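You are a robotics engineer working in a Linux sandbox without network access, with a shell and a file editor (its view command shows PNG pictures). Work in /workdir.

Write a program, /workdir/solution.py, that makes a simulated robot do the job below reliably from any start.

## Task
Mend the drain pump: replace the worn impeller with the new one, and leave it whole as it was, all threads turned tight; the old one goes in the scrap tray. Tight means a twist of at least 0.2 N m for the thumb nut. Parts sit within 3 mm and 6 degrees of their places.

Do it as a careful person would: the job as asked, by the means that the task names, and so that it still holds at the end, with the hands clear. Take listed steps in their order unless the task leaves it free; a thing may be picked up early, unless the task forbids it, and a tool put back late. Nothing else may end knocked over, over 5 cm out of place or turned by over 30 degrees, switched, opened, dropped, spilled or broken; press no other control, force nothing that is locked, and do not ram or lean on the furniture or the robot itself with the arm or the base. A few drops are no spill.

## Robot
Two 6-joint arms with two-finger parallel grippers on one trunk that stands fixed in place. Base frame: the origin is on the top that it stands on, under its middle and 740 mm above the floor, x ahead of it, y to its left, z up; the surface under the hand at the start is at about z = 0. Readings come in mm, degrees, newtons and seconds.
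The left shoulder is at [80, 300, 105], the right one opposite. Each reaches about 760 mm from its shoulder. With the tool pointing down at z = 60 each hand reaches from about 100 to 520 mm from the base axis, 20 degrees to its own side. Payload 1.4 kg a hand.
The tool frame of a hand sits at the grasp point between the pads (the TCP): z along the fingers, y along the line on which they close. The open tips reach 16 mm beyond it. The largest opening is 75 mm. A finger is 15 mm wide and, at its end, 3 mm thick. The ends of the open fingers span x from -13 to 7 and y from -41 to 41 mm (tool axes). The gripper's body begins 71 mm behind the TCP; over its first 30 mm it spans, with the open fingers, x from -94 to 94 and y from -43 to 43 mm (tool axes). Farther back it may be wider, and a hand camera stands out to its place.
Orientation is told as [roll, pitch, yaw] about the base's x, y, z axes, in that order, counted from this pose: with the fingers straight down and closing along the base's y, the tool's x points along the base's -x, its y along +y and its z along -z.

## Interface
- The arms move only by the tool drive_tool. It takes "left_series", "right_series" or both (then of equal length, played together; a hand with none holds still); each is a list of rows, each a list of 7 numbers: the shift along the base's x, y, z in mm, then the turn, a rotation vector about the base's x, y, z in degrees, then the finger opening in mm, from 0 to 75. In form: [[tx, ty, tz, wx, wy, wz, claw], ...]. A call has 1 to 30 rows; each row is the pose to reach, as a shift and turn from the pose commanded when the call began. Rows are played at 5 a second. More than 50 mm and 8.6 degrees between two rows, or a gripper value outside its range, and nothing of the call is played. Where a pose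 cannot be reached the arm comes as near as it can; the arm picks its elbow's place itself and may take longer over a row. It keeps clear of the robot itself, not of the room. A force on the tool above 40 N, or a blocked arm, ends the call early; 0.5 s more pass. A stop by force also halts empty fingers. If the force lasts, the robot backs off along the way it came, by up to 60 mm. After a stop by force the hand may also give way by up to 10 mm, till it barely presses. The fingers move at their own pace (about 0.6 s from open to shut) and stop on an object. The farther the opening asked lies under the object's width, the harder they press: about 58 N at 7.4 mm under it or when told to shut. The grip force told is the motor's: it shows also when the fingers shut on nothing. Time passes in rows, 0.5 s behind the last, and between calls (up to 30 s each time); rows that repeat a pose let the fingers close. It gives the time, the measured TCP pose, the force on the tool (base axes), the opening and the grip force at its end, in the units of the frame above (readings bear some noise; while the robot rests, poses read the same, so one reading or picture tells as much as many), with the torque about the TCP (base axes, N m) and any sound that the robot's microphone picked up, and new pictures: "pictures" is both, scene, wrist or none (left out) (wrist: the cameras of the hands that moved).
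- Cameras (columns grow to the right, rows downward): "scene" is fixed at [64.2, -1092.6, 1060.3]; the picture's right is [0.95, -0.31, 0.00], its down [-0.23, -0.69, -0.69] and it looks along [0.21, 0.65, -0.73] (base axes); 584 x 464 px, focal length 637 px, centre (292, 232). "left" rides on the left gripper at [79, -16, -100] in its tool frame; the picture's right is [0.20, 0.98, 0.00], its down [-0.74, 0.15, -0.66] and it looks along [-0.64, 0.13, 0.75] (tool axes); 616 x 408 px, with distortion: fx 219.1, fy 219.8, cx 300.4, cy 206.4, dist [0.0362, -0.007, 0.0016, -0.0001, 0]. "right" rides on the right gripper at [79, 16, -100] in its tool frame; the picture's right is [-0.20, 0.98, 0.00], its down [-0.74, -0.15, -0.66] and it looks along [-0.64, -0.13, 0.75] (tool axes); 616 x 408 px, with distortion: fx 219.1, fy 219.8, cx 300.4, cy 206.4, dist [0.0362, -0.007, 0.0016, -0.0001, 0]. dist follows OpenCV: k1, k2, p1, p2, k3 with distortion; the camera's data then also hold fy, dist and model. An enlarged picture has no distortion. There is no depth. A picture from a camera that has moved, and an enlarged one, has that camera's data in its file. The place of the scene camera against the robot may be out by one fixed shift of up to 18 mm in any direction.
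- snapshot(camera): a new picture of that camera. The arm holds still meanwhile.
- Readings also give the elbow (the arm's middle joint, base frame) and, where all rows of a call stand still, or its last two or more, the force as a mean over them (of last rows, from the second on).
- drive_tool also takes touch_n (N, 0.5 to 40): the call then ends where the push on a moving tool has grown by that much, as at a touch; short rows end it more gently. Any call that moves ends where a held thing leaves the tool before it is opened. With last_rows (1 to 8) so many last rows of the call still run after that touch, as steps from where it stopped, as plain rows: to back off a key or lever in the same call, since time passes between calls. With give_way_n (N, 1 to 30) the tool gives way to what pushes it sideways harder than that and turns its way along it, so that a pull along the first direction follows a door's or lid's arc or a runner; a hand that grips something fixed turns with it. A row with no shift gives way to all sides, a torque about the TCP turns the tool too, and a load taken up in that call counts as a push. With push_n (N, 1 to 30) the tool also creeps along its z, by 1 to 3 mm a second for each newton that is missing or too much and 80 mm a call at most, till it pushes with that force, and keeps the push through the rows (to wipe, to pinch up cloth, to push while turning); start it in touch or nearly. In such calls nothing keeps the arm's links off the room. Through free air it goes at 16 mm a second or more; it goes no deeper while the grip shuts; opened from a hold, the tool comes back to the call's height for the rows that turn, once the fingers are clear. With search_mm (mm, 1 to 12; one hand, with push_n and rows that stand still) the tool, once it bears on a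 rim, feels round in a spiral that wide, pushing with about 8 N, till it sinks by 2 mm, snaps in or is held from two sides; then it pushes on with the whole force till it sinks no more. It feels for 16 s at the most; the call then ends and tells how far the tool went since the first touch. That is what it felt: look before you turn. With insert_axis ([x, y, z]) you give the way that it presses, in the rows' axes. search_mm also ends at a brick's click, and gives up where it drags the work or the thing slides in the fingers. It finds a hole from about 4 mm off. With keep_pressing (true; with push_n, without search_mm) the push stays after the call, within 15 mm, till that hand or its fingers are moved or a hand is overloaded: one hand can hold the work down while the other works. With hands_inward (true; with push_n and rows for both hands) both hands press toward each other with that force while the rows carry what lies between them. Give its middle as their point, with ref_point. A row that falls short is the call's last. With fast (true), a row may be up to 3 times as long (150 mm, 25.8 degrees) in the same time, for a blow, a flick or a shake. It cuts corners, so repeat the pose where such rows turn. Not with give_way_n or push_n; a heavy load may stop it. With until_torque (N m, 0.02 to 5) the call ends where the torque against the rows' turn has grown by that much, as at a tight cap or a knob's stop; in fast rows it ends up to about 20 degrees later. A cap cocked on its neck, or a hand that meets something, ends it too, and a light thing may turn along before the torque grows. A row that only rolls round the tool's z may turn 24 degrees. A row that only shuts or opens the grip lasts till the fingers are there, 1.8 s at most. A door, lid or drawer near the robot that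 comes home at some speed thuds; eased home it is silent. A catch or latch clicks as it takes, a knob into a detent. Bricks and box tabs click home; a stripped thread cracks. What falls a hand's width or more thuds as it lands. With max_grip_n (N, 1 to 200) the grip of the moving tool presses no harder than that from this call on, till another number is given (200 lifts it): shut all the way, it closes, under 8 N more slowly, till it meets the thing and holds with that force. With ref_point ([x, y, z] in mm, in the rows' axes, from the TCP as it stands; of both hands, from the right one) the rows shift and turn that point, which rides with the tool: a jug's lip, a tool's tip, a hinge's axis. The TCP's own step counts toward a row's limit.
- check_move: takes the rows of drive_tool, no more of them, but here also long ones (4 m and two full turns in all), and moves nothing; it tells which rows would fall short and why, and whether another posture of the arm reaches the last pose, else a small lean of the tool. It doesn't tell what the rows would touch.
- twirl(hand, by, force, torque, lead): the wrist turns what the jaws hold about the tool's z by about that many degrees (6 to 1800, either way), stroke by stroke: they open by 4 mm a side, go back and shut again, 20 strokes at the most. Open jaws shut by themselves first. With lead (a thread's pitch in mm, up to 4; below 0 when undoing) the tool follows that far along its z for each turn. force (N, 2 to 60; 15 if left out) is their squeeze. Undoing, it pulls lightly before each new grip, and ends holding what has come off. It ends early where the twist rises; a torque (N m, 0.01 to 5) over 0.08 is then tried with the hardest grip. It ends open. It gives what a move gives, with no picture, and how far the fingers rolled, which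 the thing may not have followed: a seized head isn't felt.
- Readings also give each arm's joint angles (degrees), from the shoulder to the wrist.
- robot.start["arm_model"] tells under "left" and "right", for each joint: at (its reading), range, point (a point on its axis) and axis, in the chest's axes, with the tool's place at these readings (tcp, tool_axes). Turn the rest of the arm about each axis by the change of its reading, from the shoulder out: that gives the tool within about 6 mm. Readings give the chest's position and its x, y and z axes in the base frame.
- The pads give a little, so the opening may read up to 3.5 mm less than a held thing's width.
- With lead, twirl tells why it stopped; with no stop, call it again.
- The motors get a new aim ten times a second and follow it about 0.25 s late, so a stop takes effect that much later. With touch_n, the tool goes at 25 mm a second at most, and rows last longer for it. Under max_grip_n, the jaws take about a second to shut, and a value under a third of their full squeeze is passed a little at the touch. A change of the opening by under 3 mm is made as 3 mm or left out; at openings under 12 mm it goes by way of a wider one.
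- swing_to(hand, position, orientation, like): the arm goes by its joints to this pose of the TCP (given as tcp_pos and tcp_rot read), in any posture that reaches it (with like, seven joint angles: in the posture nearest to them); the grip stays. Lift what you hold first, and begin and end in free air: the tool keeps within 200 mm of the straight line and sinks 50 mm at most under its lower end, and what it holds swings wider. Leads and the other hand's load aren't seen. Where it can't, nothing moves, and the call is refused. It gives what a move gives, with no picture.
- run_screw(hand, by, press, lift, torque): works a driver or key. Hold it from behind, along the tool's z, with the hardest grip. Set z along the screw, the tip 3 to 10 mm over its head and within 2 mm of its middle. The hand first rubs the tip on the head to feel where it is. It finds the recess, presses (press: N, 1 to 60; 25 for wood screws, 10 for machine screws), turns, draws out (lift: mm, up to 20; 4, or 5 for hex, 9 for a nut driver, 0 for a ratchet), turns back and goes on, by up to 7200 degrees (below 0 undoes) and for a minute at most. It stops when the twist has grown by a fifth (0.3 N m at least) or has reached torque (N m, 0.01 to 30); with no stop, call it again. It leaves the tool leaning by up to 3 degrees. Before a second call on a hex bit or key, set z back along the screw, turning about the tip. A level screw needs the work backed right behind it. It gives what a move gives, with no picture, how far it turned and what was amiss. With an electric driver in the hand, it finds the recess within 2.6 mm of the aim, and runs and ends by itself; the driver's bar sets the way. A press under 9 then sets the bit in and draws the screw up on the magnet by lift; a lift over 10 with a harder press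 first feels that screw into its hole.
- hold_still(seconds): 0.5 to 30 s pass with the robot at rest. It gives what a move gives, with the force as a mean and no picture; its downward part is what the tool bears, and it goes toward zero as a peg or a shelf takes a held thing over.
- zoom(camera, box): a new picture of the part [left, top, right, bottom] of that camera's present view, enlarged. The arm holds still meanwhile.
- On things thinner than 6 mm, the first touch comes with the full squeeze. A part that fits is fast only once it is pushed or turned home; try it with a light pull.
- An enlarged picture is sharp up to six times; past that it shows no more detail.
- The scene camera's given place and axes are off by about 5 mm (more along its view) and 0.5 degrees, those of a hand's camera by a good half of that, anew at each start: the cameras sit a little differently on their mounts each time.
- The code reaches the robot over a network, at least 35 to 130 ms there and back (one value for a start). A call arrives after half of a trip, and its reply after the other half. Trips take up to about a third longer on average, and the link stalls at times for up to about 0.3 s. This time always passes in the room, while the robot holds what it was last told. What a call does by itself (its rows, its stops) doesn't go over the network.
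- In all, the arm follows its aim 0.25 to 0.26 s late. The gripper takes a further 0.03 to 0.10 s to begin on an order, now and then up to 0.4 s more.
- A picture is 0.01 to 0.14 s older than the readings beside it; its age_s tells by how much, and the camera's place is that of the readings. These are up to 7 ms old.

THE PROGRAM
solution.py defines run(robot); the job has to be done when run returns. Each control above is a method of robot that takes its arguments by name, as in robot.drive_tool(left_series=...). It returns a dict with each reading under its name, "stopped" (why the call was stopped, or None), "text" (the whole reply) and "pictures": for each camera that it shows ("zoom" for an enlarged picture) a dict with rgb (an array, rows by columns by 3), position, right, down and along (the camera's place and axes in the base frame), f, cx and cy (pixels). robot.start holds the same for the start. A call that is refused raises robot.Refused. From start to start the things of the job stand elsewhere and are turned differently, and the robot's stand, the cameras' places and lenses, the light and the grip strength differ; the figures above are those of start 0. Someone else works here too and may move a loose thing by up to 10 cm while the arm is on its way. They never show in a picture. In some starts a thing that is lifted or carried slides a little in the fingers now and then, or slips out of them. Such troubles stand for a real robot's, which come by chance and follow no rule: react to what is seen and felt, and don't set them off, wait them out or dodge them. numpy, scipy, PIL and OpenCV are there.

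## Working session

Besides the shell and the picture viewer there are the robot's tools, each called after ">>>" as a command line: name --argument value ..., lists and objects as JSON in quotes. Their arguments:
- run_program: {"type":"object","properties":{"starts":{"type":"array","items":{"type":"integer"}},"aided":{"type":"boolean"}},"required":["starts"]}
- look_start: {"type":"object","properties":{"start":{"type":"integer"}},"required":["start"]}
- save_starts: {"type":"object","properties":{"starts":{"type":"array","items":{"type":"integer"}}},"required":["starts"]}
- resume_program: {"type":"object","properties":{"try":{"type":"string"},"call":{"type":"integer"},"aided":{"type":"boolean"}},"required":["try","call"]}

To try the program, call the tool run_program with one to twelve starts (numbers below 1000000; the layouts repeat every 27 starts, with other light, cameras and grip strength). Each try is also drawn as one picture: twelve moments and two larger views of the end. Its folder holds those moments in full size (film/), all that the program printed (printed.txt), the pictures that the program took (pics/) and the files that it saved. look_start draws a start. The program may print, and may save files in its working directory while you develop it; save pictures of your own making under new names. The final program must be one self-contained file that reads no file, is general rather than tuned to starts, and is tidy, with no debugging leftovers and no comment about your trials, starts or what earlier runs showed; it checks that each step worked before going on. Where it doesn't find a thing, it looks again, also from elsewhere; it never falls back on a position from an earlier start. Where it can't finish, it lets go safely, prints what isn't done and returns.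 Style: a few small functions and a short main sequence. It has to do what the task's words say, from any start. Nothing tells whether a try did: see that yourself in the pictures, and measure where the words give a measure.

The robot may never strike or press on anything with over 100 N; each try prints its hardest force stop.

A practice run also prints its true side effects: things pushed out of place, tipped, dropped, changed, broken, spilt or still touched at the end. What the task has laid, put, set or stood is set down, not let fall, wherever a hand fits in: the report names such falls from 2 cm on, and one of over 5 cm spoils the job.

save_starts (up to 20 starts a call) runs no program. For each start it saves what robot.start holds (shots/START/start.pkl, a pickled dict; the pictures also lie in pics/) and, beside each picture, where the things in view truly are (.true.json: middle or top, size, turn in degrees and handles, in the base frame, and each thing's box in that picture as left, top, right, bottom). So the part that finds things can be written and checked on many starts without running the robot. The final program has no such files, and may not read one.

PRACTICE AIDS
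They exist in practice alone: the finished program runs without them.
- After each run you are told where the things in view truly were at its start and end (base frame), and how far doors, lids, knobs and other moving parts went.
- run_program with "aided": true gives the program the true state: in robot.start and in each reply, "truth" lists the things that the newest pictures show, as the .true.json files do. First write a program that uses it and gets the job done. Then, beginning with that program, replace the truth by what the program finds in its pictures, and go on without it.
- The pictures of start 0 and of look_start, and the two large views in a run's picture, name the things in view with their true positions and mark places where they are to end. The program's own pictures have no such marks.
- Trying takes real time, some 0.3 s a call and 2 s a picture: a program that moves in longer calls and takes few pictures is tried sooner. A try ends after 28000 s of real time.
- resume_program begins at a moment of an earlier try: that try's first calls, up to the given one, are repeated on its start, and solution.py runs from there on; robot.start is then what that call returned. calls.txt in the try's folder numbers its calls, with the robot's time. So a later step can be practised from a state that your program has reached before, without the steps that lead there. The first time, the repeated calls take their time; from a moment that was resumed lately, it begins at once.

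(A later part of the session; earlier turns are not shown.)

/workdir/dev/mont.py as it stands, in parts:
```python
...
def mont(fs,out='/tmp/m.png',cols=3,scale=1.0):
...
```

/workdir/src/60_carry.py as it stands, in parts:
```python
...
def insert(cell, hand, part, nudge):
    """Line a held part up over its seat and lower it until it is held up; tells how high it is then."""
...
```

>>> run_program --starts '[0,13,6,9,10,16,21,23,24,26,8,17]' --aided true

```text
start 0: the program ran to its end; ended at 1115 s after 715 calls; force stops 0; side effects: none; picture: runs/032_start0/film.png
truly, at the start (base frame, mm): drain pump motor middle [253.0, -267.0, 51.0], turned -95.0 degrees; new impeller middle [254.0, -454.0, 12.0], turned -139.0 degrees; pump cover middle [249.0, -267.0, 96.0], turned -95.0 degrees; thumb nut middle [309.0, -272.0, 99.0], turned -95.0 degrees; thumb nut middle [230.0, -216.0, 99.0], turned -95.0 degrees; thumb nut middle [220.0, -312.0, 99.0], turned -95.0 degrees; pump scrap top [424.0, -205.0, 4.0], turned -88.0 degrees; coiled drain hose middle [460.0, 260.0, 39.0], turned -90.0 degrees; scrap tray middle [424.0, -205.0, 14.0], turned -88.0 degrees; leaflet middle [663.0, -375.0, 133.0], turned -76.0 degrees
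truly, at the end (base frame, mm): drain pump motor middle [246.0, -268.0, 51.0], turned -95.0 degrees; pump cover middle [242.0, -267.0, 96.0], turned -95.0 degrees; thumb nut middle [302.0, -273.0, 99.0], turned -153.0 degrees; thumb nut middle [222.0, -218.0, 99.0], turned 136.0 degrees; thumb nut middle [213.0, -314.0, 99.0], turned -67.0 degrees; worn impeller middle [424.0, -202.0, 16.0], turned 2.0 degrees; pump scrap top [424.0, -205.0, 4.0], turned -88.0 degrees; coiled drain hose middle [460.0, 260.0, 39.0], turned -90.0 degrees; scrap tray middle [424.0, -205.0, 14.0], turned -88.0 degrees

start 13: the program ran to its end; ended at 1193 s after 727 calls; force stops 0; side effects: none; picture: runs/032_start13/film.png
truly, at the start (base frame, mm): drain pump motor middle [202.0, 23.0, 51.0], turned -162.0 degrees; new impeller middle [167.0, -186.0, 12.0], turned 140.0 degrees; pump cover middle [201.0, 26.0, 96.0], turned -162.0 degrees; thumb nut middle [220.0, -30.0, 99.0], turned -162.0 degrees; thumb nut middle [239.0, 65.0, 99.0], turned -162.0 degrees; thumb nut middle [147.0, 34.0, 99.0], turned -162.0 degrees; pump scrap top [425.0, 126.0, 4.0], turned -120.0 degrees; leaflet middle [425.0, -332.0, 133.0], turned -126.0 degrees; scrap tray middle [425.0, 126.0, 14.0], turned -120.0 degrees; coiled drain hose middle [686.0, 247.0, 39.0], turned -135.0 degrees; tool case middle [-42.0, -495.0, 58.0], turned -47.0 degrees
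truly, at the end (base frame, mm): drain pump motor middle [198.0, 31.0, 51.0], turned -164.0 degrees; pump cover middle [197.0, 35.0, 96.0], turned -164.0 degrees; thumb nut middle [213.0, -23.0, 99.0], turned 24.0 degrees; thumb nut middle [237.0, 71.0, 99.0], turned -77.0 degrees; worn impeller middle [428.0, 124.0, 16.0], turned -121.0 degrees; pump scrap top [425.0, 126.0, 4.0], turned -120.0 degrees; leaflet middle [425.0, -332.0, 133.0], turned -126.0 degrees; scrap tray middle [425.0, 126.0, 14.0], turned -120.0 degrees

start 6: the program ran to its end; ended at 1204 s after 777 calls; force stops 0; side effects: none; picture: runs/032_start6/film.png
truly, at the start (base frame, mm): drain pump motor middle [455.0, -342.0, 51.0], turned -77.0 degrees; new impeller middle [282.0, -441.0, 12.0], turned 29.0 degrees; pump cover middle [452.0, -343.0, 96.0], turned -77.0 degrees; thumb nut middle [510.0, -329.0, 99.0], turned -77.0 degrees; thumb nut middle [417.0, -301.0, 99.0], turned -77.0 degrees; thumb nut middle [439.0, -396.0, 99.0], turned -77.0 degrees; pump scrap top [387.0, -143.0, 4.0], turned -62.0 degrees; coiled drain hose middle [460.0, 210.0, 39.0], turned -90.0 degrees; tool case middle [470.0, -830.0, 58.0], turned -2.0 degrees
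truly, at the end (base frame, mm): drain pump motor middle [453.0, -340.0, 51.0], turned -77.0 degrees; new impeller middle [454.0, -340.0, 82.0], turned 43.0 degrees; pump cover middle [450.0, -341.0, 96.0], turned -77.0 degrees; thumb nut middle [508.0, -327.0, 99.0], turned 174.0 degrees; thumb nut middle [415.0, -299.0, 99.0], turned 56.0 degrees; thumb nut middle [437.0, -394.0, 99.0], turned -16.0 degrees; worn impeller middle [390.0, -140.0, 16.0], turned -32.0 degrees; pump scrap top [387.0, -143.0, 4.0], turned -62.0 degrees; coiled drain hose middle [460.0, 210.0, 39.0], turned -90.0 degrees

start 9: the program ran to its end; ended at 875 s after 579 calls; force stops 0; side effects: pump nut is still touched; picture: runs/032_start9/film.png
truly, at the start (base frame, mm): drain pump motor middle [210.0, -64.0, 51.0], turned -57.0 degrees; new impeller middle [433.0, -3.0, 12.0], turned -50.0 degrees; pump cover middle [207.0, -66.0, 96.0], turned -57.0 degrees; thumb nut middle [256.0, -33.0, 99.0], turned -57.0 degrees; thumb nut middle [159.0, -39.0, 99.0], turned -57.0 degrees; thumb nut middle [213.0, -120.0, 99.0], turned -57.0 degrees; pump scrap top [379.0, 191.0, 4.0], turned -116.0 degrees; scrap tray middle [379.0, 191.0, 14.0], turned -116.0 degrees; coiled drain hose middle [410.0, 460.0, 39.0], turned -90.0 degrees; leaflet middle [630.0, -126.0, 133.0], turned -79.0 degrees; tool case middle [420.0, -580.0, 58.0], turned -2.0 degrees
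truly, at the end (base frame, mm): drain pump motor middle [210.0, -66.0, 51.0], turned -55.0 degrees; pump cover middle [205.0, -70.0, 96.0], turned -38.0 degrees; thumb nut middle [244.0, -23.0, 99.0], turned -161.0 degrees; thumb nut middle [313.0, 302.0, 363.0], turned 138.0 degrees; thumb nut middle [285.0, -238.0, 9.0], turned -2.0 degrees; worn impeller middle [381.0, 187.0, 16.0], turned 3.0 degrees; pump scrap top [379.0, 191.0, 4.0], turned -116.0 degrees; coiled drain hose middle [410.0, 460.0, 39.0], turned -90.0 degrees; scrap tray middle [379.0, 191.0, 14.0], turned -116.0 degrees; tool case middle [420.0, -580.0, 58.0], turned -2.0 degrees
Gave up: the pump is not to be found. Not done: mount the thumb nut, mount the thumb nut, mount the thumb nut, scrap the worn impeller

start 10: the program ran to its end; ended at 1082 s after 721 calls; force stops 0; side effects: none; picture: runs/032_start10/film.png
truly, at the start (base frame, mm): drain pump motor middle [302.0, 135.0, 51.0], turned 21.0 degrees; new impeller middle [458.0, 190.0, 12.0], turned 178.0 degrees; pump cover middle [304.0, 132.0, 96.0], turned 21.0 degrees; thumb nut middle [282.0, 187.0, 99.0], turned 21.0 degrees; thumb nut middle [267.0, 91.0, 99.0], turned 21.0 degrees; thumb nut middle [358.0, 127.0, 99.0], turned 21.0 degrees; pump scrap top [224.0, -88.0, 4.0], turned -29.0 degrees; leaflet middle [379.0, 359.0, 133.0], turned -2.0 degrees; scrap tray middle [224.0, -88.0, 14.0], turned -29.0 degrees
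truly, at the end (base frame, mm): drain pump motor middle [298.0, 138.0, 51.0], turned 24.0 degrees; pump cover middle [300.0, 135.0, 96.0], turned 23.0 degrees; thumb nut middle [276.0, 189.0, 99.0], turned -68.0 degrees; thumb nut middle [265.0, 93.0, 99.0], turned -67.0 degrees; thumb nut middle [354.0, 132.0, 99.0], turned -35.0 degrees; worn impeller middle [225.0, -90.0, 16.0], turned 1.0 degrees; pump scrap top [224.0, -88.0, 4.0], turned -29.0 degrees; leaflet middle [379.0, 359.0, 133.0], turned -2.0 degrees; scrap tray middle [224.0, -88.0, 14.0], turned -29.0 degrees

start 16: the program ran to its end; ended at 1048 s after 681 calls; force stops 0; side effects: none; picture: runs/032_start16/film.png
truly, at the start (base frame, mm): drain pump motor middle [234.0, -61.0, 51.0], turned 17.0 degrees; new impeller middle [458.0, 137.0, 12.0], turned 107.0 degrees; pump cover middle [235.0, -64.0, 96.0], turned 17.0 degrees; thumb nut middle [218.0, -7.0, 99.0], turned 17.0 degrees; thumb nut middle [196.0, -102.0, 99.0], turned 17.0 degrees; thumb nut middle [289.0, -74.0, 99.0], turned 17.0 degrees; pump scrap top [302.0, 163.0, 4.0], turned 19.0 degrees; leaflet middle [382.0, 382.0, 133.0], turned 2.0 degrees; scrap tray middle [302.0, 163.0, 14.0], turned 19.0 degrees
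truly, at the end (base frame, mm): drain pump motor middle [233.0, -62.0, 51.0], turned 18.0 degrees; pump cover middle [234.0, -66.0, 96.0], turned 18.0 degrees; thumb nut middle [216.0, -9.0, 99.0], turned 177.0 degrees; thumb nut middle [196.0, -104.0, 99.0], turned -58.0 degrees; thumb nut middle [288.0, -74.0, 99.0], turned -43.0 degrees; worn impeller middle [301.0, 166.0, 16.0], turned 19.0 degrees; pump scrap top [302.0, 163.0, 4.0], turned 19.0 degrees; leaflet middle [382.0, 382.0, 133.0], turned 2.0 degrees; scrap tray middle [302.0, 163.0, 14.0], turned 19.0 degrees

start 21: the program ran to its end; ended at 1034 s after 697 calls; force stops 0; side effects: none; picture: runs/032_start21/film.png
truly, at the start (base frame, mm): drain pump motor middle [353.0, 137.0, 51.0], turned -2.0 degrees; new impeller middle [342.0, -22.0, 12.0], turned -67.0 degrees; pump cover middle [353.0, 133.0, 96.0], turned -2.0 degrees; thumb nut middle [355.0, 193.0, 99.0], turned -2.0 degrees; thumb nut middle [304.0, 110.0, 99.0], turned -2.0 degrees; thumb nut middle [401.0, 107.0, 99.0], turned -2.0 degrees; pump scrap top [160.0, 101.0, 4.0], turned -23.0 degrees; leaflet middle [458.0, 343.0, 133.0], turned -4.0 degrees; scrap tray middle [160.0, 101.0, 14.0], turned -23.0 degrees
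truly, at the end (base frame, mm): drain pump motor middle [349.0, 142.0, 51.0], turned 1.0 degrees; new impeller middle [349.0, 142.0, 82.0], turned -119.0 degrees; pump cover middle [349.0, 138.0, 96.0], turned 1.0 degrees; thumb nut middle [348.0, 198.0, 99.0], turned -79.0 degrees; thumb nut middle [301.0, 113.0, 99.0], turned -101.0 degrees; thumb nut middle [398.0, 115.0, 99.0], turned -81.0 degrees; worn impeller middle [162.0, 99.0, 16.0], turned -53.0 degrees; pump scrap top [160.0, 101.0, 4.0], turned -23.0 degrees; leaflet middle [458.0, 343.0, 133.0], turned -4.0 degrees; scrap tray middle [160.0, 101.0, 14.0], turned -23.0 degrees

start 23: the program ran to its end; ended at 699 s after 471 calls; force stops 0; side effects: none; picture: runs/032_start23/film.png
truly, at the start (base frame, mm): drain pump motor middle [382.0, -119.0, 51.0], turned -135.0 degrees; new impeller middle [245.0, -20.0, 12.0], turned 56.0 degrees; pump cover middle [380.0, -116.0, 96.0], turned -135.0 degrees; thumb nut middle [422.0, -158.0, 99.0], turned -135.0 degrees; thumb nut middle [397.0, -64.0, 99.0], turned -135.0 degrees; thumb nut middle [328.0, -133.0, 99.0], turned -135.0 degrees; leaflet middle [431.0, -352.0, 133.0], turned -135.0 degrees; scrap tray middle [330.0, 144.0, 14.0], turned -109.0 degrees; coiled drain hose middle [686.0, 247.0, 39.0], turned -135.0 degrees
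truly, at the end (base frame, mm): drain pump motor middle [379.0, -122.0, 51.0], turned -136.0 degrees; new impeller middle [245.0, -20.0, 12.0], turned 56.0 degrees; pump cover middle [167.0, 68.0, 26.0], turned -92.0 degrees; thumb nut middle [286.0, -272.0, 9.0], turned -33.0 degrees; thumb nut middle [199.0, -123.0, 9.0], turned -100.0 degrees; thumb nut middle [237.0, -155.0, 9.0], turned -134.0 degrees; worn impeller middle [331.0, 143.0, 16.0], turned -49.0 degrees; pump scrap top [330.0, 144.0, 4.0], turned -109.0 degrees; leaflet middle [431.0, -352.0, 133.0], turned -135.0 degrees; scrap tray middle [330.0, 144.0, 14.0], turned -109.0 degrees
Gave up: the scrap tray is not to be found. Not done: scrap the worn impeller, mount the new impeller, mount the cover, mount the thumb nut, mount the thumb nut, mount the thumb nut, scrap the worn impeller

start 24: the program ran to its end; ended at 1094 s after 671 calls; force stops 0; side effects: none; picture: runs/032_start24/film.png
truly, at the start (base frame, mm): drain pump motor middle [279.0, 35.0, 51.0], turned -166.0 degrees; new impeller middle [354.0, -143.0, 12.0], turned 116.0 degrees; pump cover middle [278.0, 38.0, 96.0], turned -166.0 degrees; thumb nut middle [292.0, -20.0, 99.0], turned -166.0 degrees; thumb nut middle [320.0, 73.0, 99.0], turned -166.0 degrees; thumb nut middle [225.0, 51.0, 99.0], turned -166.0 degrees; pump scrap top [560.0, -76.0, 4.0], turned -176.0 degrees; leaflet middle [439.0, -342.0, 133.0], turned -172.0 degrees; scrap tray middle [560.0, -76.0, 14.0], turned -176.0 degrees
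truly, at the end (base frame, mm): drain pump motor middle [280.0, 36.0, 51.0], turned -168.0 degrees; pump cover middle [279.0, 39.0, 96.0], turned -168.0 degrees; thumb nut middle [292.0, -19.0, 99.0], turned 70.0 degrees; thumb nut middle [321.0, 74.0, 99.0], turned -105.0 degrees; thumb nut middle [226.0, 53.0, 99.0], turned -160.0 degrees; worn impeller middle [569.0, -73.0, 16.0], turned 155.0 degrees; pump scrap top [560.0, -76.0, 4.0], turned -176.0 degrees; leaflet middle [439.0, -342.0, 133.0], turned -172.0 degrees

start 26: the program ran to its end; ended at 1184 s after 741 calls; force stops 0; side effects: none; picture: runs/032_start26/film.png
truly, at the start (base frame, mm): drain pump motor middle [254.0, -76.0, 51.0], turned -62.0 degrees; new impeller middle [390.0, -239.0, 12.0], turned -2.0 degrees; pump cover middle [251.0, -77.0, 96.0], turned -62.0 degrees; thumb nut middle [304.0, -49.0, 99.0], turned -62.0 degrees; thumb nut middle [207.0, -46.0, 99.0], turned -62.0 degrees; thumb nut middle [252.0, -132.0, 99.0], turned -62.0 degrees; pump scrap top [362.0, 199.0, 4.0], turned -117.0 degrees; scrap tray middle [362.0, 199.0, 14.0], turned -117.0 degrees; coiled drain hose middle [410.0, 460.0, 39.0], turned -90.0 degrees; leaflet middle [606.0, 85.0, 133.0], turned -104.0 degrees; tool case middle [420.0, -580.0, 58.0], turned -2.0 degrees
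truly, at the end (base frame, mm): drain pump motor middle [247.0, -79.0, 51.0], turned -58.0 degrees; new impeller middle [247.0, -79.0, 82.0], turned 62.0 degrees; pump cover middle [244.0, -81.0, 96.0], turned -58.0 degrees; thumb nut middle [294.0, -49.0, 99.0], turned -154.0 degrees; thumb nut middle [197.0, -52.0, 99.0], turned 7.0 degrees; thumb nut middle [249.0, -135.0, 99.0], turned 18.0 degrees; worn impeller middle [363.0, 199.0, 16.0], turned 3.0 degrees; pump scrap top [362.0, 199.0, 4.0], turned -117.0 degrees; scrap tray middle [362.0, 199.0, 14.0], turned -117.0 degrees; coiled drain hose middle [410.0, 460.0, 39.0], turned -90.0 degrees; tool case middle [420.0, -580.0, 58.0], turned -2.0 degrees

start 8: the program ran to its end; ended at 1127 s after 722 calls; force stops 0; side effects: none; picture: runs/032_start8/film.png
truly, at the start (base frame, mm): drain pump motor middle [290.0, -397.0, 51.0], turned -130.0 degrees; new impeller middle [457.0, -404.0, 12.0], turned 27.0 degrees; pump cover middle [287.0, -395.0, 96.0], turned -130.0 degrees; thumb nut middle [333.0, -433.0, 99.0], turned -130.0 degrees; thumb nut middle [300.0, -342.0, 99.0], turned -130.0 degrees; thumb nut middle [237.0, -416.0, 99.0], turned -130.0 degrees; pump scrap top [344.0, -122.0, 4.0], turned -88.0 degrees; coiled drain hose middle [410.0, 210.0, 39.0], turned -90.0 degrees; tool case middle [420.0, -830.0, 58.0], turned -2.0 degrees; scrap tray middle [344.0, -122.0, 14.0], turned -88.0 degrees
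truly, at the end (base frame, mm): drain pump motor middle [283.0, -393.0, 51.0], turned -126.0 degrees; pump cover middle [280.0, -390.0, 96.0], turned -126.0 degrees; thumb nut middle [329.0, -426.0, 99.0], turned 144.0 degrees; thumb nut middle [289.0, -337.0, 99.0], turned -80.0 degrees; thumb nut middle [232.0, -416.0, 99.0], turned 141.0 degrees; worn impeller middle [346.0, -119.0, 16.0], turned -58.0 degrees; pump scrap top [344.0, -122.0, 4.0], turned -88.0 degrees; coiled drain hose middle [410.0, 210.0, 39.0], turned -90.0 degrees

start 17: the program ran to its end; ended at 604 s after 402 calls; force stops 0; side effects: none; picture: runs/032_start17/film.png
truly, at the start (base frame, mm): drain pump motor middle [329.0, -281.0, 51.0], turned -96.0 degrees; new impeller middle [310.0, -444.0, 12.0], turned -39.0 degrees; pump cover middle [326.0, -281.0, 96.0], turned -96.0 degrees; thumb nut middle [385.0, -287.0, 99.0], turned -96.0 degrees; thumb nut middle [307.0, -230.0, 99.0], turned -96.0 degrees; thumb nut middle [296.0, -326.0, 99.0], turned -96.0 degrees; pump scrap top [397.0, -58.0, 4.0], turned -94.0 degrees; coiled drain hose middle [460.0, 210.0, 39.0], turned -90.0 degrees; scrap tray middle [397.0, -58.0, 14.0], turned -94.0 degrees; leaflet middle [622.0, -405.0, 133.0], turned -102.0 degrees
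truly, at the end (base frame, mm): drain pump motor middle [331.0, -281.0, 51.0], turned -96.0 degrees; new impeller middle [310.0, -444.0, 12.0], turned -39.0 degrees; pump cover middle [153.0, 7.0, 26.0], turned -30.0 degrees; thumb nut middle [400.0, -450.0, 9.0], turned 35.0 degrees; thumb nut middle [241.0, -117.0, 9.0], turned -53.0 degrees; thumb nut middle [197.0, -490.0, 9.0], turned 145.0 degrees; worn impeller middle [397.0, -60.0, 16.0], turned -34.0 degrees; pump scrap top [397.0, -58.0, 4.0], turned -94.0 degrees; coiled drain hose middle [460.0, 210.0, 39.0], turned -90.0 degrees; scrap tray middle [397.0, -58.0, 14.0], turned -94.0 degrees
Gave up: the scrap tray is not to be found. Not done: scrap the worn impeller, mount the new impeller, mount the cover, mount the thumb nut, mount the thumb nut, mount the thumb nut, scrap the worn impeller
```

```bash
cd /workdir; for d in runs/032_*; do echo "== $d"; grep -nE '^(TROUBLE|  !!)' $d/log.txt | cut -c1-230; done
```

```text
== runs/032_start0
417:TROUBLE the worn impeller does not come off
580:TROUBLE the thumb nut is the other way round
589:TROUBLE the thumb nut is not where it should be
1125:TROUBLE the pump is not where it should be
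== runs/032_start10
879:TROUBLE the pump is not where it should be
== runs/032_start13
569:TROUBLE the cover is not where it should be
== runs/032_start16
400:TROUBLE the scrap tray is not where it should be
421:TROUBLE the new impeller is not where it should be
560:TROUBLE the thumb nut is not where it should be
== runs/032_start17
432:TROUBLE the scrap tray is not where it should be
443:TROUBLE the scrap tray is not where it should be
482:TROUBLE the scrap tray is not to be found
519:TROUBLE the scrap tray is not to be found
556:TROUBLE the scrap tray is not to be found
595:TROUBLE the scrap tray is not to be found
== runs/032_start21
== runs/032_start23
508:TROUBLE the scrap tray is not where it should be
549:TROUBLE the scrap tray is not to be found
588:TROUBLE the scrap tray is not to be found
627:TROUBLE the scrap tray is not to be found
666:TROUBLE the scrap tray is not to be found
705:TROUBLE the scrap tray is not to be found
== runs/032_start24
430:TROUBLE the worn impeller is not where it should be
456:TROUBLE the worn impeller is not where it should be
== runs/032_start26
376:TROUBLE something lies where the cover was to go
383:TROUBLE something lies where the cover was to go
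390:TROUBLE something lies where the cover was to go
397:TROUBLE something lies where the cover was to go
413:TROUBLE the cover is not where it should be
1158:TROUBLE the pump is not where it should be
== runs/032_start6
491:TROUBLE the worn impeller is not where it should be
1205:TROUBLE the pump is not where it should be
== runs/032_start8
238:  !! 139 276.6 r 12 [ 311.5 -343.5  119.3] lag [14.7  5.5 -0.3] F [-0.4 -0.3 -0.4] T [ 5 -9 -2] gap 23.2 0.1 True stopped in row 7 (right hand): the held thing left the tool; the commanded pose is now the measured one
239:TROUBLE the right arm stopped (stopped in row 7 (right hand): the held thing left the tool; the commanded pose is now the measured one)
475:TROUBLE the scrap tray is not where it should be
1093:TROUBLE the pump is not where it should be
== runs/032_start9
452:TROUBLE the scrap tray is not where it should be
717:TROUBLE the thumb nut is not where it should be
747:TROUBLE the pump is not where it should be
788:TROUBLE the pump is not where it should be
818:TROUBLE the thumb nut is not where it should be
853:TROUBLE the pump is not where it should be
923:TROUBLE the pump is not to be found
```

```bash
cd /workdir && for s in 17 23; do echo == $s; awk '/STEP scrap/{f=1} f' runs/032_start$s/log.txt | grep -v '^    \.' | head -42 | cut -c1-170; done
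```

```text
== 17
STEP scrap worn impeller call 248 662
 plan worn impeller 2.75 right
 travel right level 140 [ 329.1 -279.1  131.9] [ 2.1  3.4 96.9 75.  88.2 23.6]
   see 80 pump 0.92 [ 323.  -276.1   -1.3] [ -4.2   1.5 -96.8] (331, -281, 51, -96, 0)
   see 80 worn impeller 0.93 [ 328.1 -278.6   67.8] [ -4.3   1.5 -96.7] (330, -281, 82, -96, 0)
  miss [ -0.6   0.7 -31.4] 0.53 [-1.2 -0.4 -1.5  1.8  0.8 -0.8]
   see 81 pump 0.88 [ 324.6 -275.3   -1.4] [ -4.2   1.5 -96.6] (331, -281, 51, -96, 0)
   see 81 worn impeller 0.89 [ 329.4 -277.7   68. ] [ -4.2   1.5 -96.4] (330, -281, 82, -96, 0)
  miss [ 0.6 -0.  -1.2] 0.49 [-1.6 -0.7  1.1  0.1 -0.6 -1.8]
   see 82 pump 0.87 [ 325.3 -275.6   -1.4] [ -4.2   1.6 -96.5] (331, -281, 51, -96, 0)
   see 82 worn impeller 0.9 [ 329.9 -277.9   68.2] [ -4.1   1.5 -96.4] (330, -281, 82, -96, 0)
  lift 4.7
 travel right level 150 [381.3 -66.6  58.7] [35.2 29.7 79.3 62.6 91.9 -0.8]
   see 83 scrap tray 0.68 [395.3 -65.1  -3.6] [ 4.2 -0.6 86.4] (397, -58, 14, -94, 0)
   see 84 worn impeller 0.96 [382.1 -65.6  38.2] [ -0.8   1.6 -38.5] (382, -58, 52, -38, 2)
   see 85 scrap tray 0.5 [397.6 -62.7  -8.3] [-1.1 -1.8 86.5] (397, -58, 14, -94, 0)
TROUBLE the scrap tray is not where it should be
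   candidate [400. -75.   0.] 0.49
   spot 86 scrap tray 0.69 [394.4 -65.8  -6.2] [-0.  -1.  -3.6] (397, -58, 14, -94, 0)
STEP scrap worn impeller call 277 704
 plan worn impeller 0.48 right
 travel right level 90 [394.5 -65.7  72.1] [35.5 29.8 76.1 63.5 90.2 -5.9]
   see 87 scrap tray 0.51 [395.4 -64.9  -7.7] [-0.2 -1.3 -3.3] (397, -58, 14, -94, 0)
TROUBLE the scrap tray is not where it should be
   candidate [390. -65.   0.] 0.49
   spot 88 scrap tray 0.56 [392.5 -65.8  -8.1] [-0.3 -1.1 -3.4] (397, -58, 14, -94, 0)
 travel right level 90 [ 264.1 -250.6  200. ] [ 13.6 -15.1  97.6  82.6  90.   -0. ]
   candidate [370. -65.   0.] 0.56
   spot 89 scrap tray 0.61 [391.1 -48.7 -18.5] [ 0.6  4.2 -3.7] (397, -58, 14, -94, 0)
 travel right level 90 [ 257.3 -228.2  200. ] [ 20.  -15.1  97.6  82.6  90.   -0. ]
   candidate [370. -70.   0.] 0.57
   spot 90 scrap tray 0.6 [389.8 -50.5 -20.7] [ 4.4 -0.3 86.7] (397, -58, 14, -94, 0)
 travel right level 90 [ 195.  -139.1  200. ] [ 50.  -15.1  97.6  82.6  90.    0. ]
   candidate [365. -75.   0.] 0.58
   spot 91 scrap tray 0.61 [394.  -66.4 -26.5] [ 4.5  1.1 86.9] (397, -58, 14, -94, 0)
 travel right level 90 [ 264.1 -250.6  200. ] [ 13.6 -15.1  97.6  82.6  90.   -0. ]
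 travel left level 90 [270.  296.4 200. ] [ -1.  -15.1  97.6  82.6  90.    0. ]
   candidate [370. -35.   0.] 0.49
   spot 92 scrap tray 0.59 [379.  -66.3 -17.8] [ 2.4 -0.5 81.5] (397, -58, 14, -94, 0)
 travel left level 90 [257.3 228.2 200. ] [-20.  -15.1  97.6  82.6  90.    0. ]
   candidate [375. -50.   0.] 0.6
   spot 93 scrap tray 0.62 [392.8 -71.4 -16.9] [ 0.1 -1.6 83.1] (397, -58, 14, -94, 0)
== 23
STEP scrap worn impeller call 291 765
 plan worn impeller 5.71 right
 travel right level 90 [ 382.5 -119.6  135.6] [30.2 14.3 83.6 66.1 81.6 27.4]
   see 94 pump 0.94 [ 379.9 -119.     1.8] [   0.2    0.1 -133.4] (379, -122, 51, -136, 0)
   see 94 worn impeller 0.82 [ 379.9 -119.1   71.6] [   0.3    0.3 -133.4] (379, -122, 82, -136, 0)
  miss [ -2.2   1.4 -28.6] 0.66 [-0.8 -0.4 -0.2  1.7  0.9  2.2]
   see 95 pump 0.87 [ 379.4 -118.     1.1] [   0.2    0.2 -133.2] (379, -122, 51, -136, 0)
   see 95 worn impeller 0.92 [ 379.2 -118.3   71.1] [   0.4    0.4 -133.2] (379, -122, 82, -136, 0)
  miss [-1.5  0.5 -1.9] 0.22 [-0.2 -0.1  1.3  1.4 -0.1  2.8]
   see 96 pump 0.86 [ 379.5 -117.6    1.4] [   0.2    0.3 -132.8] (379, -122, 51, -136, 0)
   see 96 worn impeller 0.9 [ 379.1 -118.    71.5] [   0.4    0.3 -133.2] (379, -122, 82, -136, 0)
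  miss [1.  0.4 1.4] 0.19 [-0.8  1.3 -1.8  2.9  0.4  1. ]
   see 97 pump 0.87 [ 379.7 -117.8    1.2] [   0.1    0.3 -132.8] (379, -122, 51, -136, 0)
   see 97 worn impeller 0.94 [ 379.2 -118.2   71.4] [   0.5    0.5 -133.1] (379, -122, 82, -136, 0)
  lift 7.1
 travel right level 160 [334.3 147.2  71.5] [ 57.3  61.5  21.3  80.2  99.3 -24.9]
   see 98 scrap tray 0.81 [332.1 155.5   2.8] [-0.7 -0.5 73.5] (330, 144, 14, -109, 0)
   see 99 worn impeller 0.95 [334.1 150.6  47.5] [  1.4   1.9 -50.1] (334, 141, 56, -53, 2)
   see 100 scrap tray 0.49 [331.  153.8   3.9] [-0.6 -1.9 73.7] (330, 144, 14, -109, 0)
TROUBLE the scrap tray is not where it should be
   candidate [335. 150.   0.] 0.43
   spot 101 scrap tray 0.6 [334.4 151.6   3.6] [ 0.3 -4.  75.1] (330, 144, 14, -109, 0)
 travel right level 90 [ 264.1 -250.5  200. ] [ 13.6 -15.1  97.6  82.6  90.   -0. ]
   candidate [330. 130.   0.] 0.34
   spot 102 scrap tray 0.57 [321.1 157.9  -5.8] [-1.1  1.1 73.2] (330, 144, 14, -109, 0)
 travel right level 90 [ 257.3 -228.2  200. ] [ 20.  -15.1  97.6  82.6  90.   -0. ]
   candidate [310. 150.   0.] 0.42
   spot 103 scrap tray 0.57 [314.8 153.5   0.7] [-0.9  1.9 73.8] (330, 144, 14, -109, 0)
 travel right level 90 [ 195.  -139.1  200. ] [ 50.  -15.1  97.6  82.6  90.    0. ]
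 travel right level 90 [ 264.1 -250.5  200. ] [ 13.6 -15.1  97.6  82.6  90.   -0. ]
 travel left level 90 [270.  296.9 200. ] [ -0.8 -15.1  97.6  82.6  90.   -0. ]
   candidate [325. 155.   0.] 0.52
   spot 104 scrap tray 0.64 [334.6 147.8  -4.9] [ 1.  -1.3 69. ] (330, 144, 14, -109, 0)
   candidate [500. 740.   0.] 0.33
   spot 105 scrap tray 0.31 [510.3 723.3  16.1] [ 0.7  0.3 43.9] (330, 144, 14, -109, 0)
   candidate [545. 690.   0.] 0.31
   spot 106 scrap tray 0.29 [570.5 727.1  -9.1] [ 0.9 -0.4 44.3] (330, 144, 14, -109, 0)
 travel left level 90 [257.3 228.2 200. ] [-20.  -15.1  97.6  82.6  90.    0. ]
   candidate [335. 145.   0.] 0.67
   spot 107 scrap tray 0.62 [338.  143.4   0.6] [ 1.2 -0.7 68.9] (330, 144, 14, -109, 0)
   candidate [555. 670.   0.] 0.31
   spot 108 scrap tray 0.28 [552.1 697.5   7.7] [ 0.3  0.  44.8] (330, 144, 14, -109, 0)
```

```bash
cd /workdir && cat dev/mont.py; python3 - <<'E'
import sys; sys.path.insert(0,'dev')
from mont import mont
from PIL import Image
import numpy as np
L=lambda s,n:np.array(Image.open('runs/032_start%d/fit%03d.jpg'%(s,n)))
mont([L(17,83),L(17,85),L(17,89),L(23,98),L(23,100),L(23,107)],cols=3)
E
```

```text
import sys,glob
from PIL import Image
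def mont(fs,out='/tmp/m.png',cols=3,scale=1.0):
    ims=[Image.open(f) if isinstance(f,str) else Image.fromarray(f) for f in fs]
    w=int(max(i.width for i in ims)*scale);h=int(max(i.height for i in ims)*scale)
    cols=min(cols,len(ims))
    im=Image.new('RGB',(w*cols,h*((len(ims)+cols-1)//cols)))
    for k,i in enumerate(ims):
        if scale!=1: i=i.resize((int(i.width*scale),int(i.height*scale)),Image.LANCZOS)
        im.paste(i,(w*(k%cols),h*(k//cols)))
    im.save(out)
if __name__=='__main__':
    mont(sys.argv[1:])
```

View /tmp/m.png

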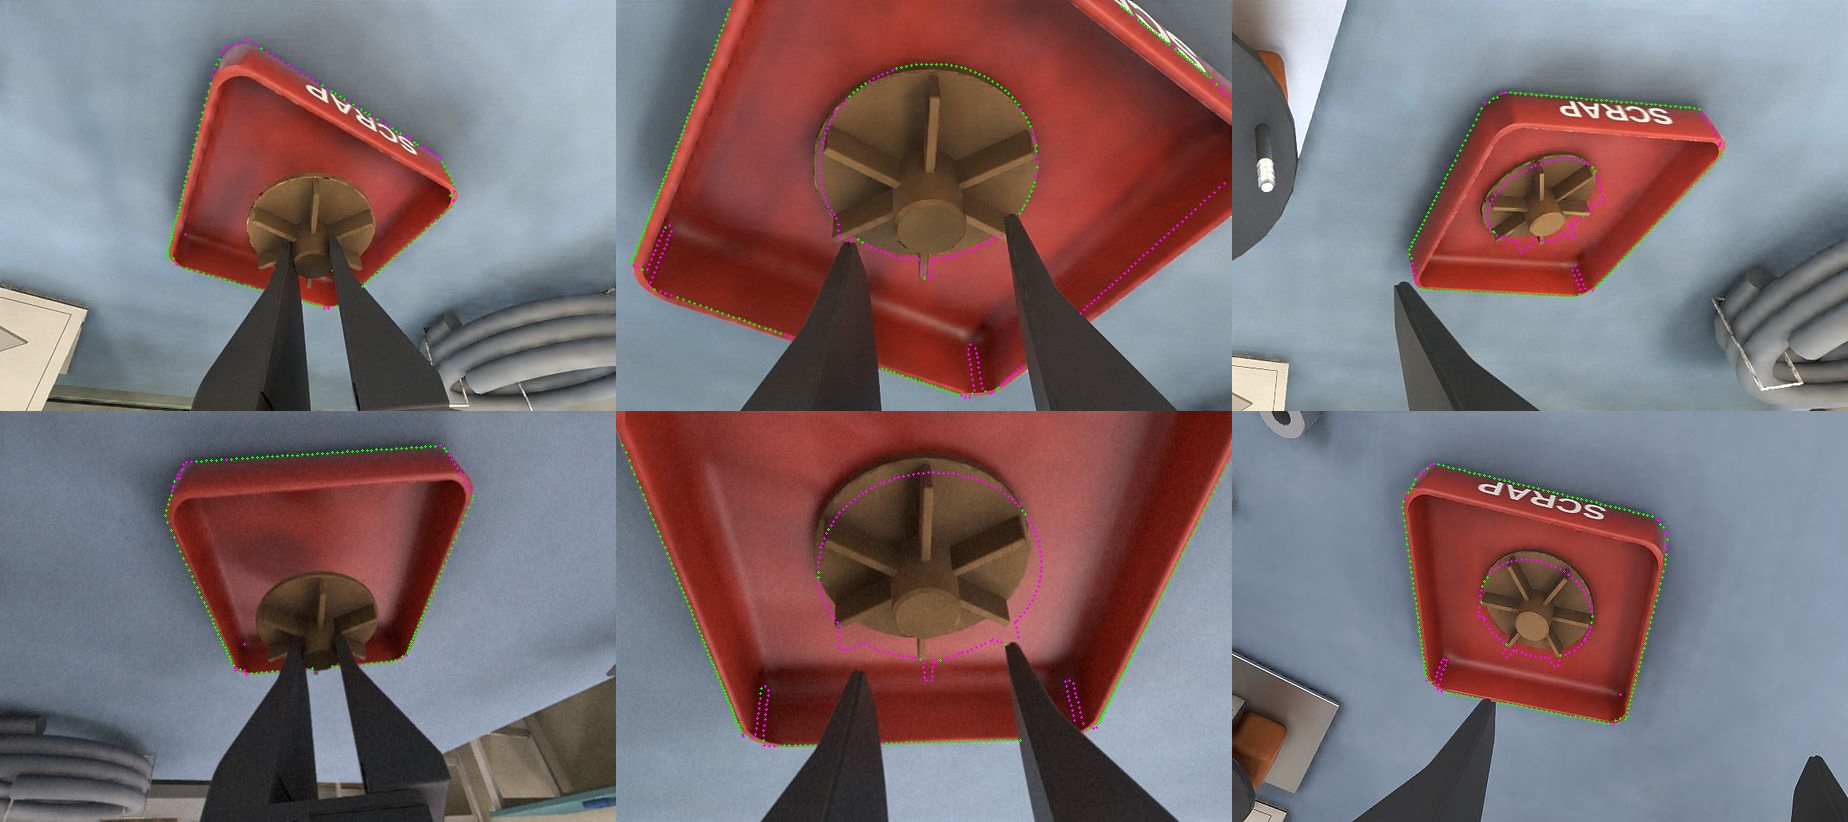

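```bash
cd /workdir && sed -n '640,860p' runs/032_start9/log.txt | grep -v '^    \.' | cut -c1-190 | grep -v 'creep' | head -120
```

```text
   see 139 pump 0.88 [207.7 -72.4   3.6] [ -1.3   0.6 -43.3] (210, -66, 51, -55, 0)
   see 139 cover 0.83 [208.3 -69.7  73.2] [ -1.2   0.8 -43.4] (206, -67, 96, -38, 0)
   see 140 cover 0.81 [208.3 -69.7  73.2] [ -1.2   0.8 -43.4] (206, -67, 96, -38, 0)
  inserted 8.0 seen [-2.2  0.8 -0.5] [ 0.1  0.2 -0.1] true (206, -67, 96, -38, 0) pump (210, -66, 51, -55, 0)
   see 141 pump 0.83 [208.7 -72.    2.4] [ -0.2   0.8 -43.3] (210, -66, 51, -55, 0)
   see 141 cover 0.78 [206.3 -72.8  73.3] [ -0.7   0.8 -43.4] (204, -70, 96, -38, 0)
  released seen [-2.2 -2.5  0.9] [-0.5 -0.  -0.1] true (204, -70, 96, -38, 0) pump (210, -66, 51, -55, 0)
STEP mount thumb nut call 409 896
 plan thumb nut 6.74 right
 travel right level 160 [ 383.9 -124.3   60. ] [ 29.1  22.4  89.7  59.3  93.3 -19.3]
   see 142 thumb nut 0.89 [ 384.1 -126.4    1.1] [ -0.7  -0.3 -87. ] (386, -124, 9, -164, 0)
  miss [ -3.4   0.2 -34.4] 0.81 [-1.3 -3.3  1.2  0.5  0.4 -0.4]
   see 143 thumb nut 0.96 [ 383.1 -124.4    1.4] [ -0.9   0.2 -87. ] (386, -124, 9, -164, 0)
  miss [-1.   1.8 -2.9] 0.61 [-1.4 -0.   2.  -1.3  0.7 -1. ]
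   see 144 thumb nut 0.93 [ 382.8 -124.9    1.4] [ -1.   -0.  -87.5] (386, -124, 9, -164, 0)
  miss [-0.5 -1.2 -0.6] 0.71 [-1.6  1.4  0.8  0.7 -0.  -1.8]
   see 145 thumb nut 0.93 [ 384.  -124.5    0.6] [ -0.5  -0.2 -87.8] (386, -124, 9, -164, 0)
  lift 6.5
 travel right level 170 [247.5 -31.6 145.2] [54.  12.4 83.4 74.5 90.4  6.8]
   see 146 pump 0.74 [208.2 -65.5   4.1] [  2.7  -1.6 -43.1] (210, -66, 51, -55, 0)
   see 146 thumb nut 0.84 [248.6 -32.6 130.7] [ -1.2  -0.3 -88.3] (247, -29, 136, -165, 1)
   see 147 thumb nut 0.89 [248.6 -32.7 130.6] [ -1.2  -0.2 -88.3] (247, -29, 136, -165, 1)
  miss [ -8.7   6.2 -18.1] 4.33 [-1.6  1.4  0.8  0.7 -0.  -1.8]
   see 148 pump 0.67 [205.6 -64.3   3.2] [  2.3  -0.5 -43.1] (210, -66, 51, -55, 0)
   see 148 thumb nut 0.88 [240.3 -27.2 110.3] [  2.7   0.4 -87.9] (239, -25, 116, -164, 3)
   see 149 thumb nut 0.94 [240.1 -27.5 110.5] [  2.6   0.7 -87.9] (239, -25, 116, -164, 3)
  miss [0.1 1.4 0.9] 0.87 [-0.8 -0.4 -0.8  0.3 -0.7 -0.4]
   see 150 pump 0.64 [205.3 -64.    3.4] [  2.3  -0.5 -43.1] (210, -66, 51, -55, 0)
   see 150 thumb nut 0.88 [241.3 -26.6 112.2] [  2.2   1.2 -88.3] (240, -25, 118, -165, 2)
   see 151 thumb nut 0.94 [241.2 -26.6 112.2] [  2.2   1.5 -88.3] (240, -25, 118, -165, 2)
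  miss [-1.3  1.1 -0.6] 0.38 [ 0.2  0.1 -0.1 -0.6  0.6 -0.7]
   see 152 pump 0.66 [205.1 -64.4   3.4] [  2.3  -0.6 -43. ] (210, -66, 51, -55, 0)
   see 152 thumb nut 0.88 [239.1 -24.8 110.1] [  1.7   1.1 -88. ] (238, -23, 115, -165, 2)
   see 153 thumb nut 0.94 [239.1 -25.  110.1] [  1.7   1.2 -88. ] (238, -23, 115, -165, 2)
  miss [ 0.4 -0.8  1.4] 0.33 [-0.1 -1.3 -0.3 -0.5 -0.6 -1. ]
   see 154 pump 0.64 [205.3 -64.3   3.5] [  2.3  -0.6 -43.1] (210, -66, 51, -55, 0)
   see 154 thumb nut 0.86 [240.9 -25.8 112.4] [  2.1   0.9 -87.8] (240, -24, 118, -164, 2)
   see 155 thumb nut 0.93 [240.6 -26.  112.7] [  2.    1.  -87.8] (240, -24, 118, -164, 2)
  miss [-0.8  0.2 -1. ] 0.31 [ 0.5 -3.2  2.9 -2.9  0.1  1. ]
  lined seen [ 0.3  0.8 17. ] [-0.  -0.1  0.3] true (240, -24, 118, -164, 2) pump (210, -66, 51, -55, 0)
   see 156 pump 0.61 [204.7 -64.3   3.1] [  0.9   0.2 -49. ] (210, -66, 51, -55, 0)
   see 156 thumb nut 0.87 [239.8 -25.2  93.5] [  2.1   1.4 -87.9] (239, -24, 99, -165, 2)
   see 157 thumb nut 0.94 [239.7 -25.4  93.7] [  2.1   1.5 -87.9] (239, -24, 99, -165, 2)
  inserted 8.0 seen [-2.8 -6.7 -0.2] [1.5 0.8 6.1] true (239, -24, 99, -165, 2) pump (210, -66, 51, -55, 0)
   see 158 pump 0.67 [205.4 -66.4   4.2] [  0.9   0.2 -48.6] (210, -66, 51, -55, 0)
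   see 158 thumb nut 0.04 [246.4 -30.8  94.9] [  0.5   0.8 -93.6] (239, -23, 99, -166, 0)
   see 158 thumb nut 0.06 [246.3 -30.6  90.8] [  0.5   0.8 -93.6] (239, -23, 99, -166, 0)
TROUBLE the thumb nut is not where it should be
   see 159 pump 0.65 [206.4 -66.9   4.2] [  1.3  -0.1 -44.8] (210, -66, 51, -55, 0)
   see 159 thumb nut 0.12 [244.  -28.3  98.5] [  1.    0.9 -89.8] (239, -23, 99, -166, 0)
   see 159 thumb nut 0.86 [242.4 -27.   91.4] [  1.    0.8 -89.8] (239, -23, 99, -166, 0)
STEP mount thumb nut call 453 967
 strokes [32, 'right', 10, 1, 201]
 travel right level 160 [242.8 -26.7 147.9] [56.4 11.3 84.1 73.3 89.7  0.1]
   see 160 pump 0.67 [205.4 -67.2   5.2] [  1.   -0.  -44.4] (210, -66, 51, -55, 0)
   see 160 thumb nut 0.17 [243.2 -27.9  90.6] [  0.7   0.6 -89.4] (239, -23, 99, -166, 0)
   see 160 thumb nut 0.88 [241.5 -26.7  92.5] [  0.7   0.6 -89.4] (239, -23, 99, -166, 0)
  miss [  0.2  -0.4 -26.4] 0.48 [0. 0. 0. 0. 0. 0.]
   see 161 pump 0.61 [203.4 -65.9   4.6] [  0.6   0.1 -44.3] (210, -66, 51, -55, 0)
   see 161 thumb nut 0.82 [240.1 -24.8  92. ] [  0.5   0.5 -89.3] (239, -23, 99, -166, 0)
  miss [-1.   1.8 -0.3] 0.36 [-0.9  0.6 -0.  -0.8  0.6  0.1]
   see 162 pump 0.69 [203.1 -66.    5. ] [  0.6   0.1 -44.2] (210, -66, 51, -55, 0)
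   see 162 thumb nut 0.86 [239.5 -25.2  92.8] [  0.4   0.5 -89.2] (239, -23, 99, -166, 0)
  miss [-0.7 -0.   2. ] 0.28 [ 0.1  0.7 -2.8  2.3 -0.4  0.3]
   see 163 pump 0.58 [208.2 -72.5   7.2] [  1.1  -0.9 -44.2] (210, -66, 51, -55, 0)
   see 163 thumb nut 0.71 [244.2 -31.7  96.4] [  1.4   0.  -89.2] (240, -22, 99, -165, 0)
  stroke -0.85 [ 5.7 -8.1  2.5] 0.04 [(210, -66, 51, -55, 0)] (240, -22, 99, -165, 0) 987
   see 164 pump 0.53 [205.  -74.1   4.9] [ -1.4  -0.4 -43.2] (210, -66, 51, -55, 0)
TROUBLE the pump is not where it should be
   candidate [210. -70.   0.] 0.44
   spot 165 pump 0.52 [211.3 -73.8   6.4] [  0.5  -0.6 -45.4] (210, -66, 51, -55, 0)
   candidate [135.  10.   0.] 0.34
   spot 166 pump 0.12 [155.2  29.   17.1] [  0.   -0.2 -16.7] (210, -66, 51, -55, 0)
   candidate [ 75. 410.   0.] 0.32
   spot 167 pump 0.0 [ 75. 410.   0.] [  0.    0.  -45.4] (210, -66, 51, -55, 0)
 travel right level 90 [ 270.  -297.4  200. ] [  0.7 -15.1  97.6  82.6  90.    0. ]
   candidate [ 530. -200.    0.] 0.36
   spot 168 pump 0.3 [ 570.4 -204.9   10.8] [ -0.2   0.1 -91.4] (210, -66, 51, -55, 0)
   candidate [ 585. -145.    0.] 0.34
   spot 169 pump 0.25 [ 587.7 -168.7   -4.6] [  0.4   0.5 -31.1] (210, -66, 51, -55, 0)
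   candidate [ 510. -290.    0.] 0.33
   spot 170 pump 0.29 [ 540.8 -273.8   11. ] [ -0.3   0.5 -64.9] (210, -66, 51, -55, 0)
 travel right level 90 [ 257.3 -228.2  200. ] [ 20.  -15.1  97.6  82.6  90.   -0. ]
   candidate [225. -60.   0.] 0.54
   spot 171 pump 0.66 [222.9 -63.4   1.7] [  0.7   0.  -45.3] (210, -66, 51, -55, 0)
STEP mount thumb nut call 480 1021
 strokes [32, 'right', 10, -1, 199]
 travel right level 160 [262.  -24.6 149.2] [53.8 14.9 79.3 75.1 89.9  0. ]
   see 172 pump 0.73 [204.2 -64.2   5.6] [  0.7  -0.1 -45.1] (210, -66, 51, -55, 0)
   see 172 thumb nut 0.9 [243.4 -24.6  95.4] [  0.5   0.4 -90.1] (244, -23, 99, -161, 0)
  miss [-20.5   0.2 -25.7] 0.56 [0. 0. 0. 0. 0. 0.]
   see 173 pump 0.69 [203.6 -65.7   4.9] [  0.5   0.1 -45. ] (210, -66, 51, -55, 0)
   see 173 thumb nut 0.87 [243.3 -26.2  95.1] [  0.1   0.4 -89.9] (244, -23, 99, -161, 0)
  miss [ 1.1 -1.4 -0. ] 0.15 [-0.6  0.  -1.2 -0.  -1.   0.2]
   see 174 pump 0.69 [203.9 -65.6   4.4] [  0.5   0.1 -45. ] (210, -66, 51, -55, 0)
   see 174 thumb nut 0.9 [243.4 -26.2  94.7] [  0.1   0.4 -89.9] (244, -23, 99, -161, 0)
  miss [ 0.9  0.6 -1.2] 0.17 [-1.6  1.9 -2.2 -0.2  0.4 -1.2]
   see 175 pump 0.49 [206.6 -70.5   6.7] [  0.2   0.4 -46.9] (210, -66, 51, -55, 0)
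TROUBLE the pump is not where it should be
   candidate [205. -75.   0.] 0.46
   spot 176 pump 0.51 [208.5 -75.6   5.7] [  0.2  -1.  -45.3] (210, -66, 51, -55, 0)
   candidate [195. -15.   0.] 0.36
   spot 177 pump 0.18 [186.  -28.2  -6.8] [  0.2   0.2 -90.5] (210, -66, 51, -55, 0)
   candidate [310. 485.   0.] 0.36
   spot 178 pump 0.16 [339.2 477.5  -6.8] [  0.4   0.  -56.8] (210, -66, 51, -55, 0)
 travel right level 90 [ 270.  -297.4  200. ] [  0.7 -15.1  97.6  82.6  90.    0. ]
   candidate [ 585. -145.    0.] 0.35
   spot 179 pump 0.27 [ 586.9 -169.8   -3.7] [ -0.1   0.1 -30.9] (210, -66, 51, -55, 0)
   candidate [ 515. -205.    0.] 0.34
   spot 180 pump 0.27 [ 530.1 -197.1   -2.5] [ -0.1  -1.  -42.7] (210, -66, 51, -55, 0)
   candidate [ 510. -290.    0.] 0.33
   spot 181 pump 0.27 [ 544.5 -274.5    8.6] [  0.1   0.6 -38.8] (210, -66, 51, -55, 0)
 travel right level 90 [ 257.3 -228.2  200. ] [ 20.  -15.1  97.6  82.6  90.   -0. ]
   candidate [220. -65.   0.] 0.56
   spot 182 pump 0.67 [222.2 -63.    1.3] [  0.2   0.3 -45.1] (210, -66, 51, -55, 0)
STEP mount thumb nut call 505 1071
 strokes [32, 'right', 10, -1, 199]
 travel right level 160 [261.9 -24.1 149.7] [53.7 15.4 78.5 75.8 90.3 -0.1]
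   see 183 pump 0.71 [205.7 -64.3   5.4] [  2.9  -1.4 -46.6] (210, -66, 51, -55, 0)
   see 183 thumb nut 0.47 [241.8 -27.   98.4] [  3.    1.  -91.5] (244, -23, 99, -161, 0)
```

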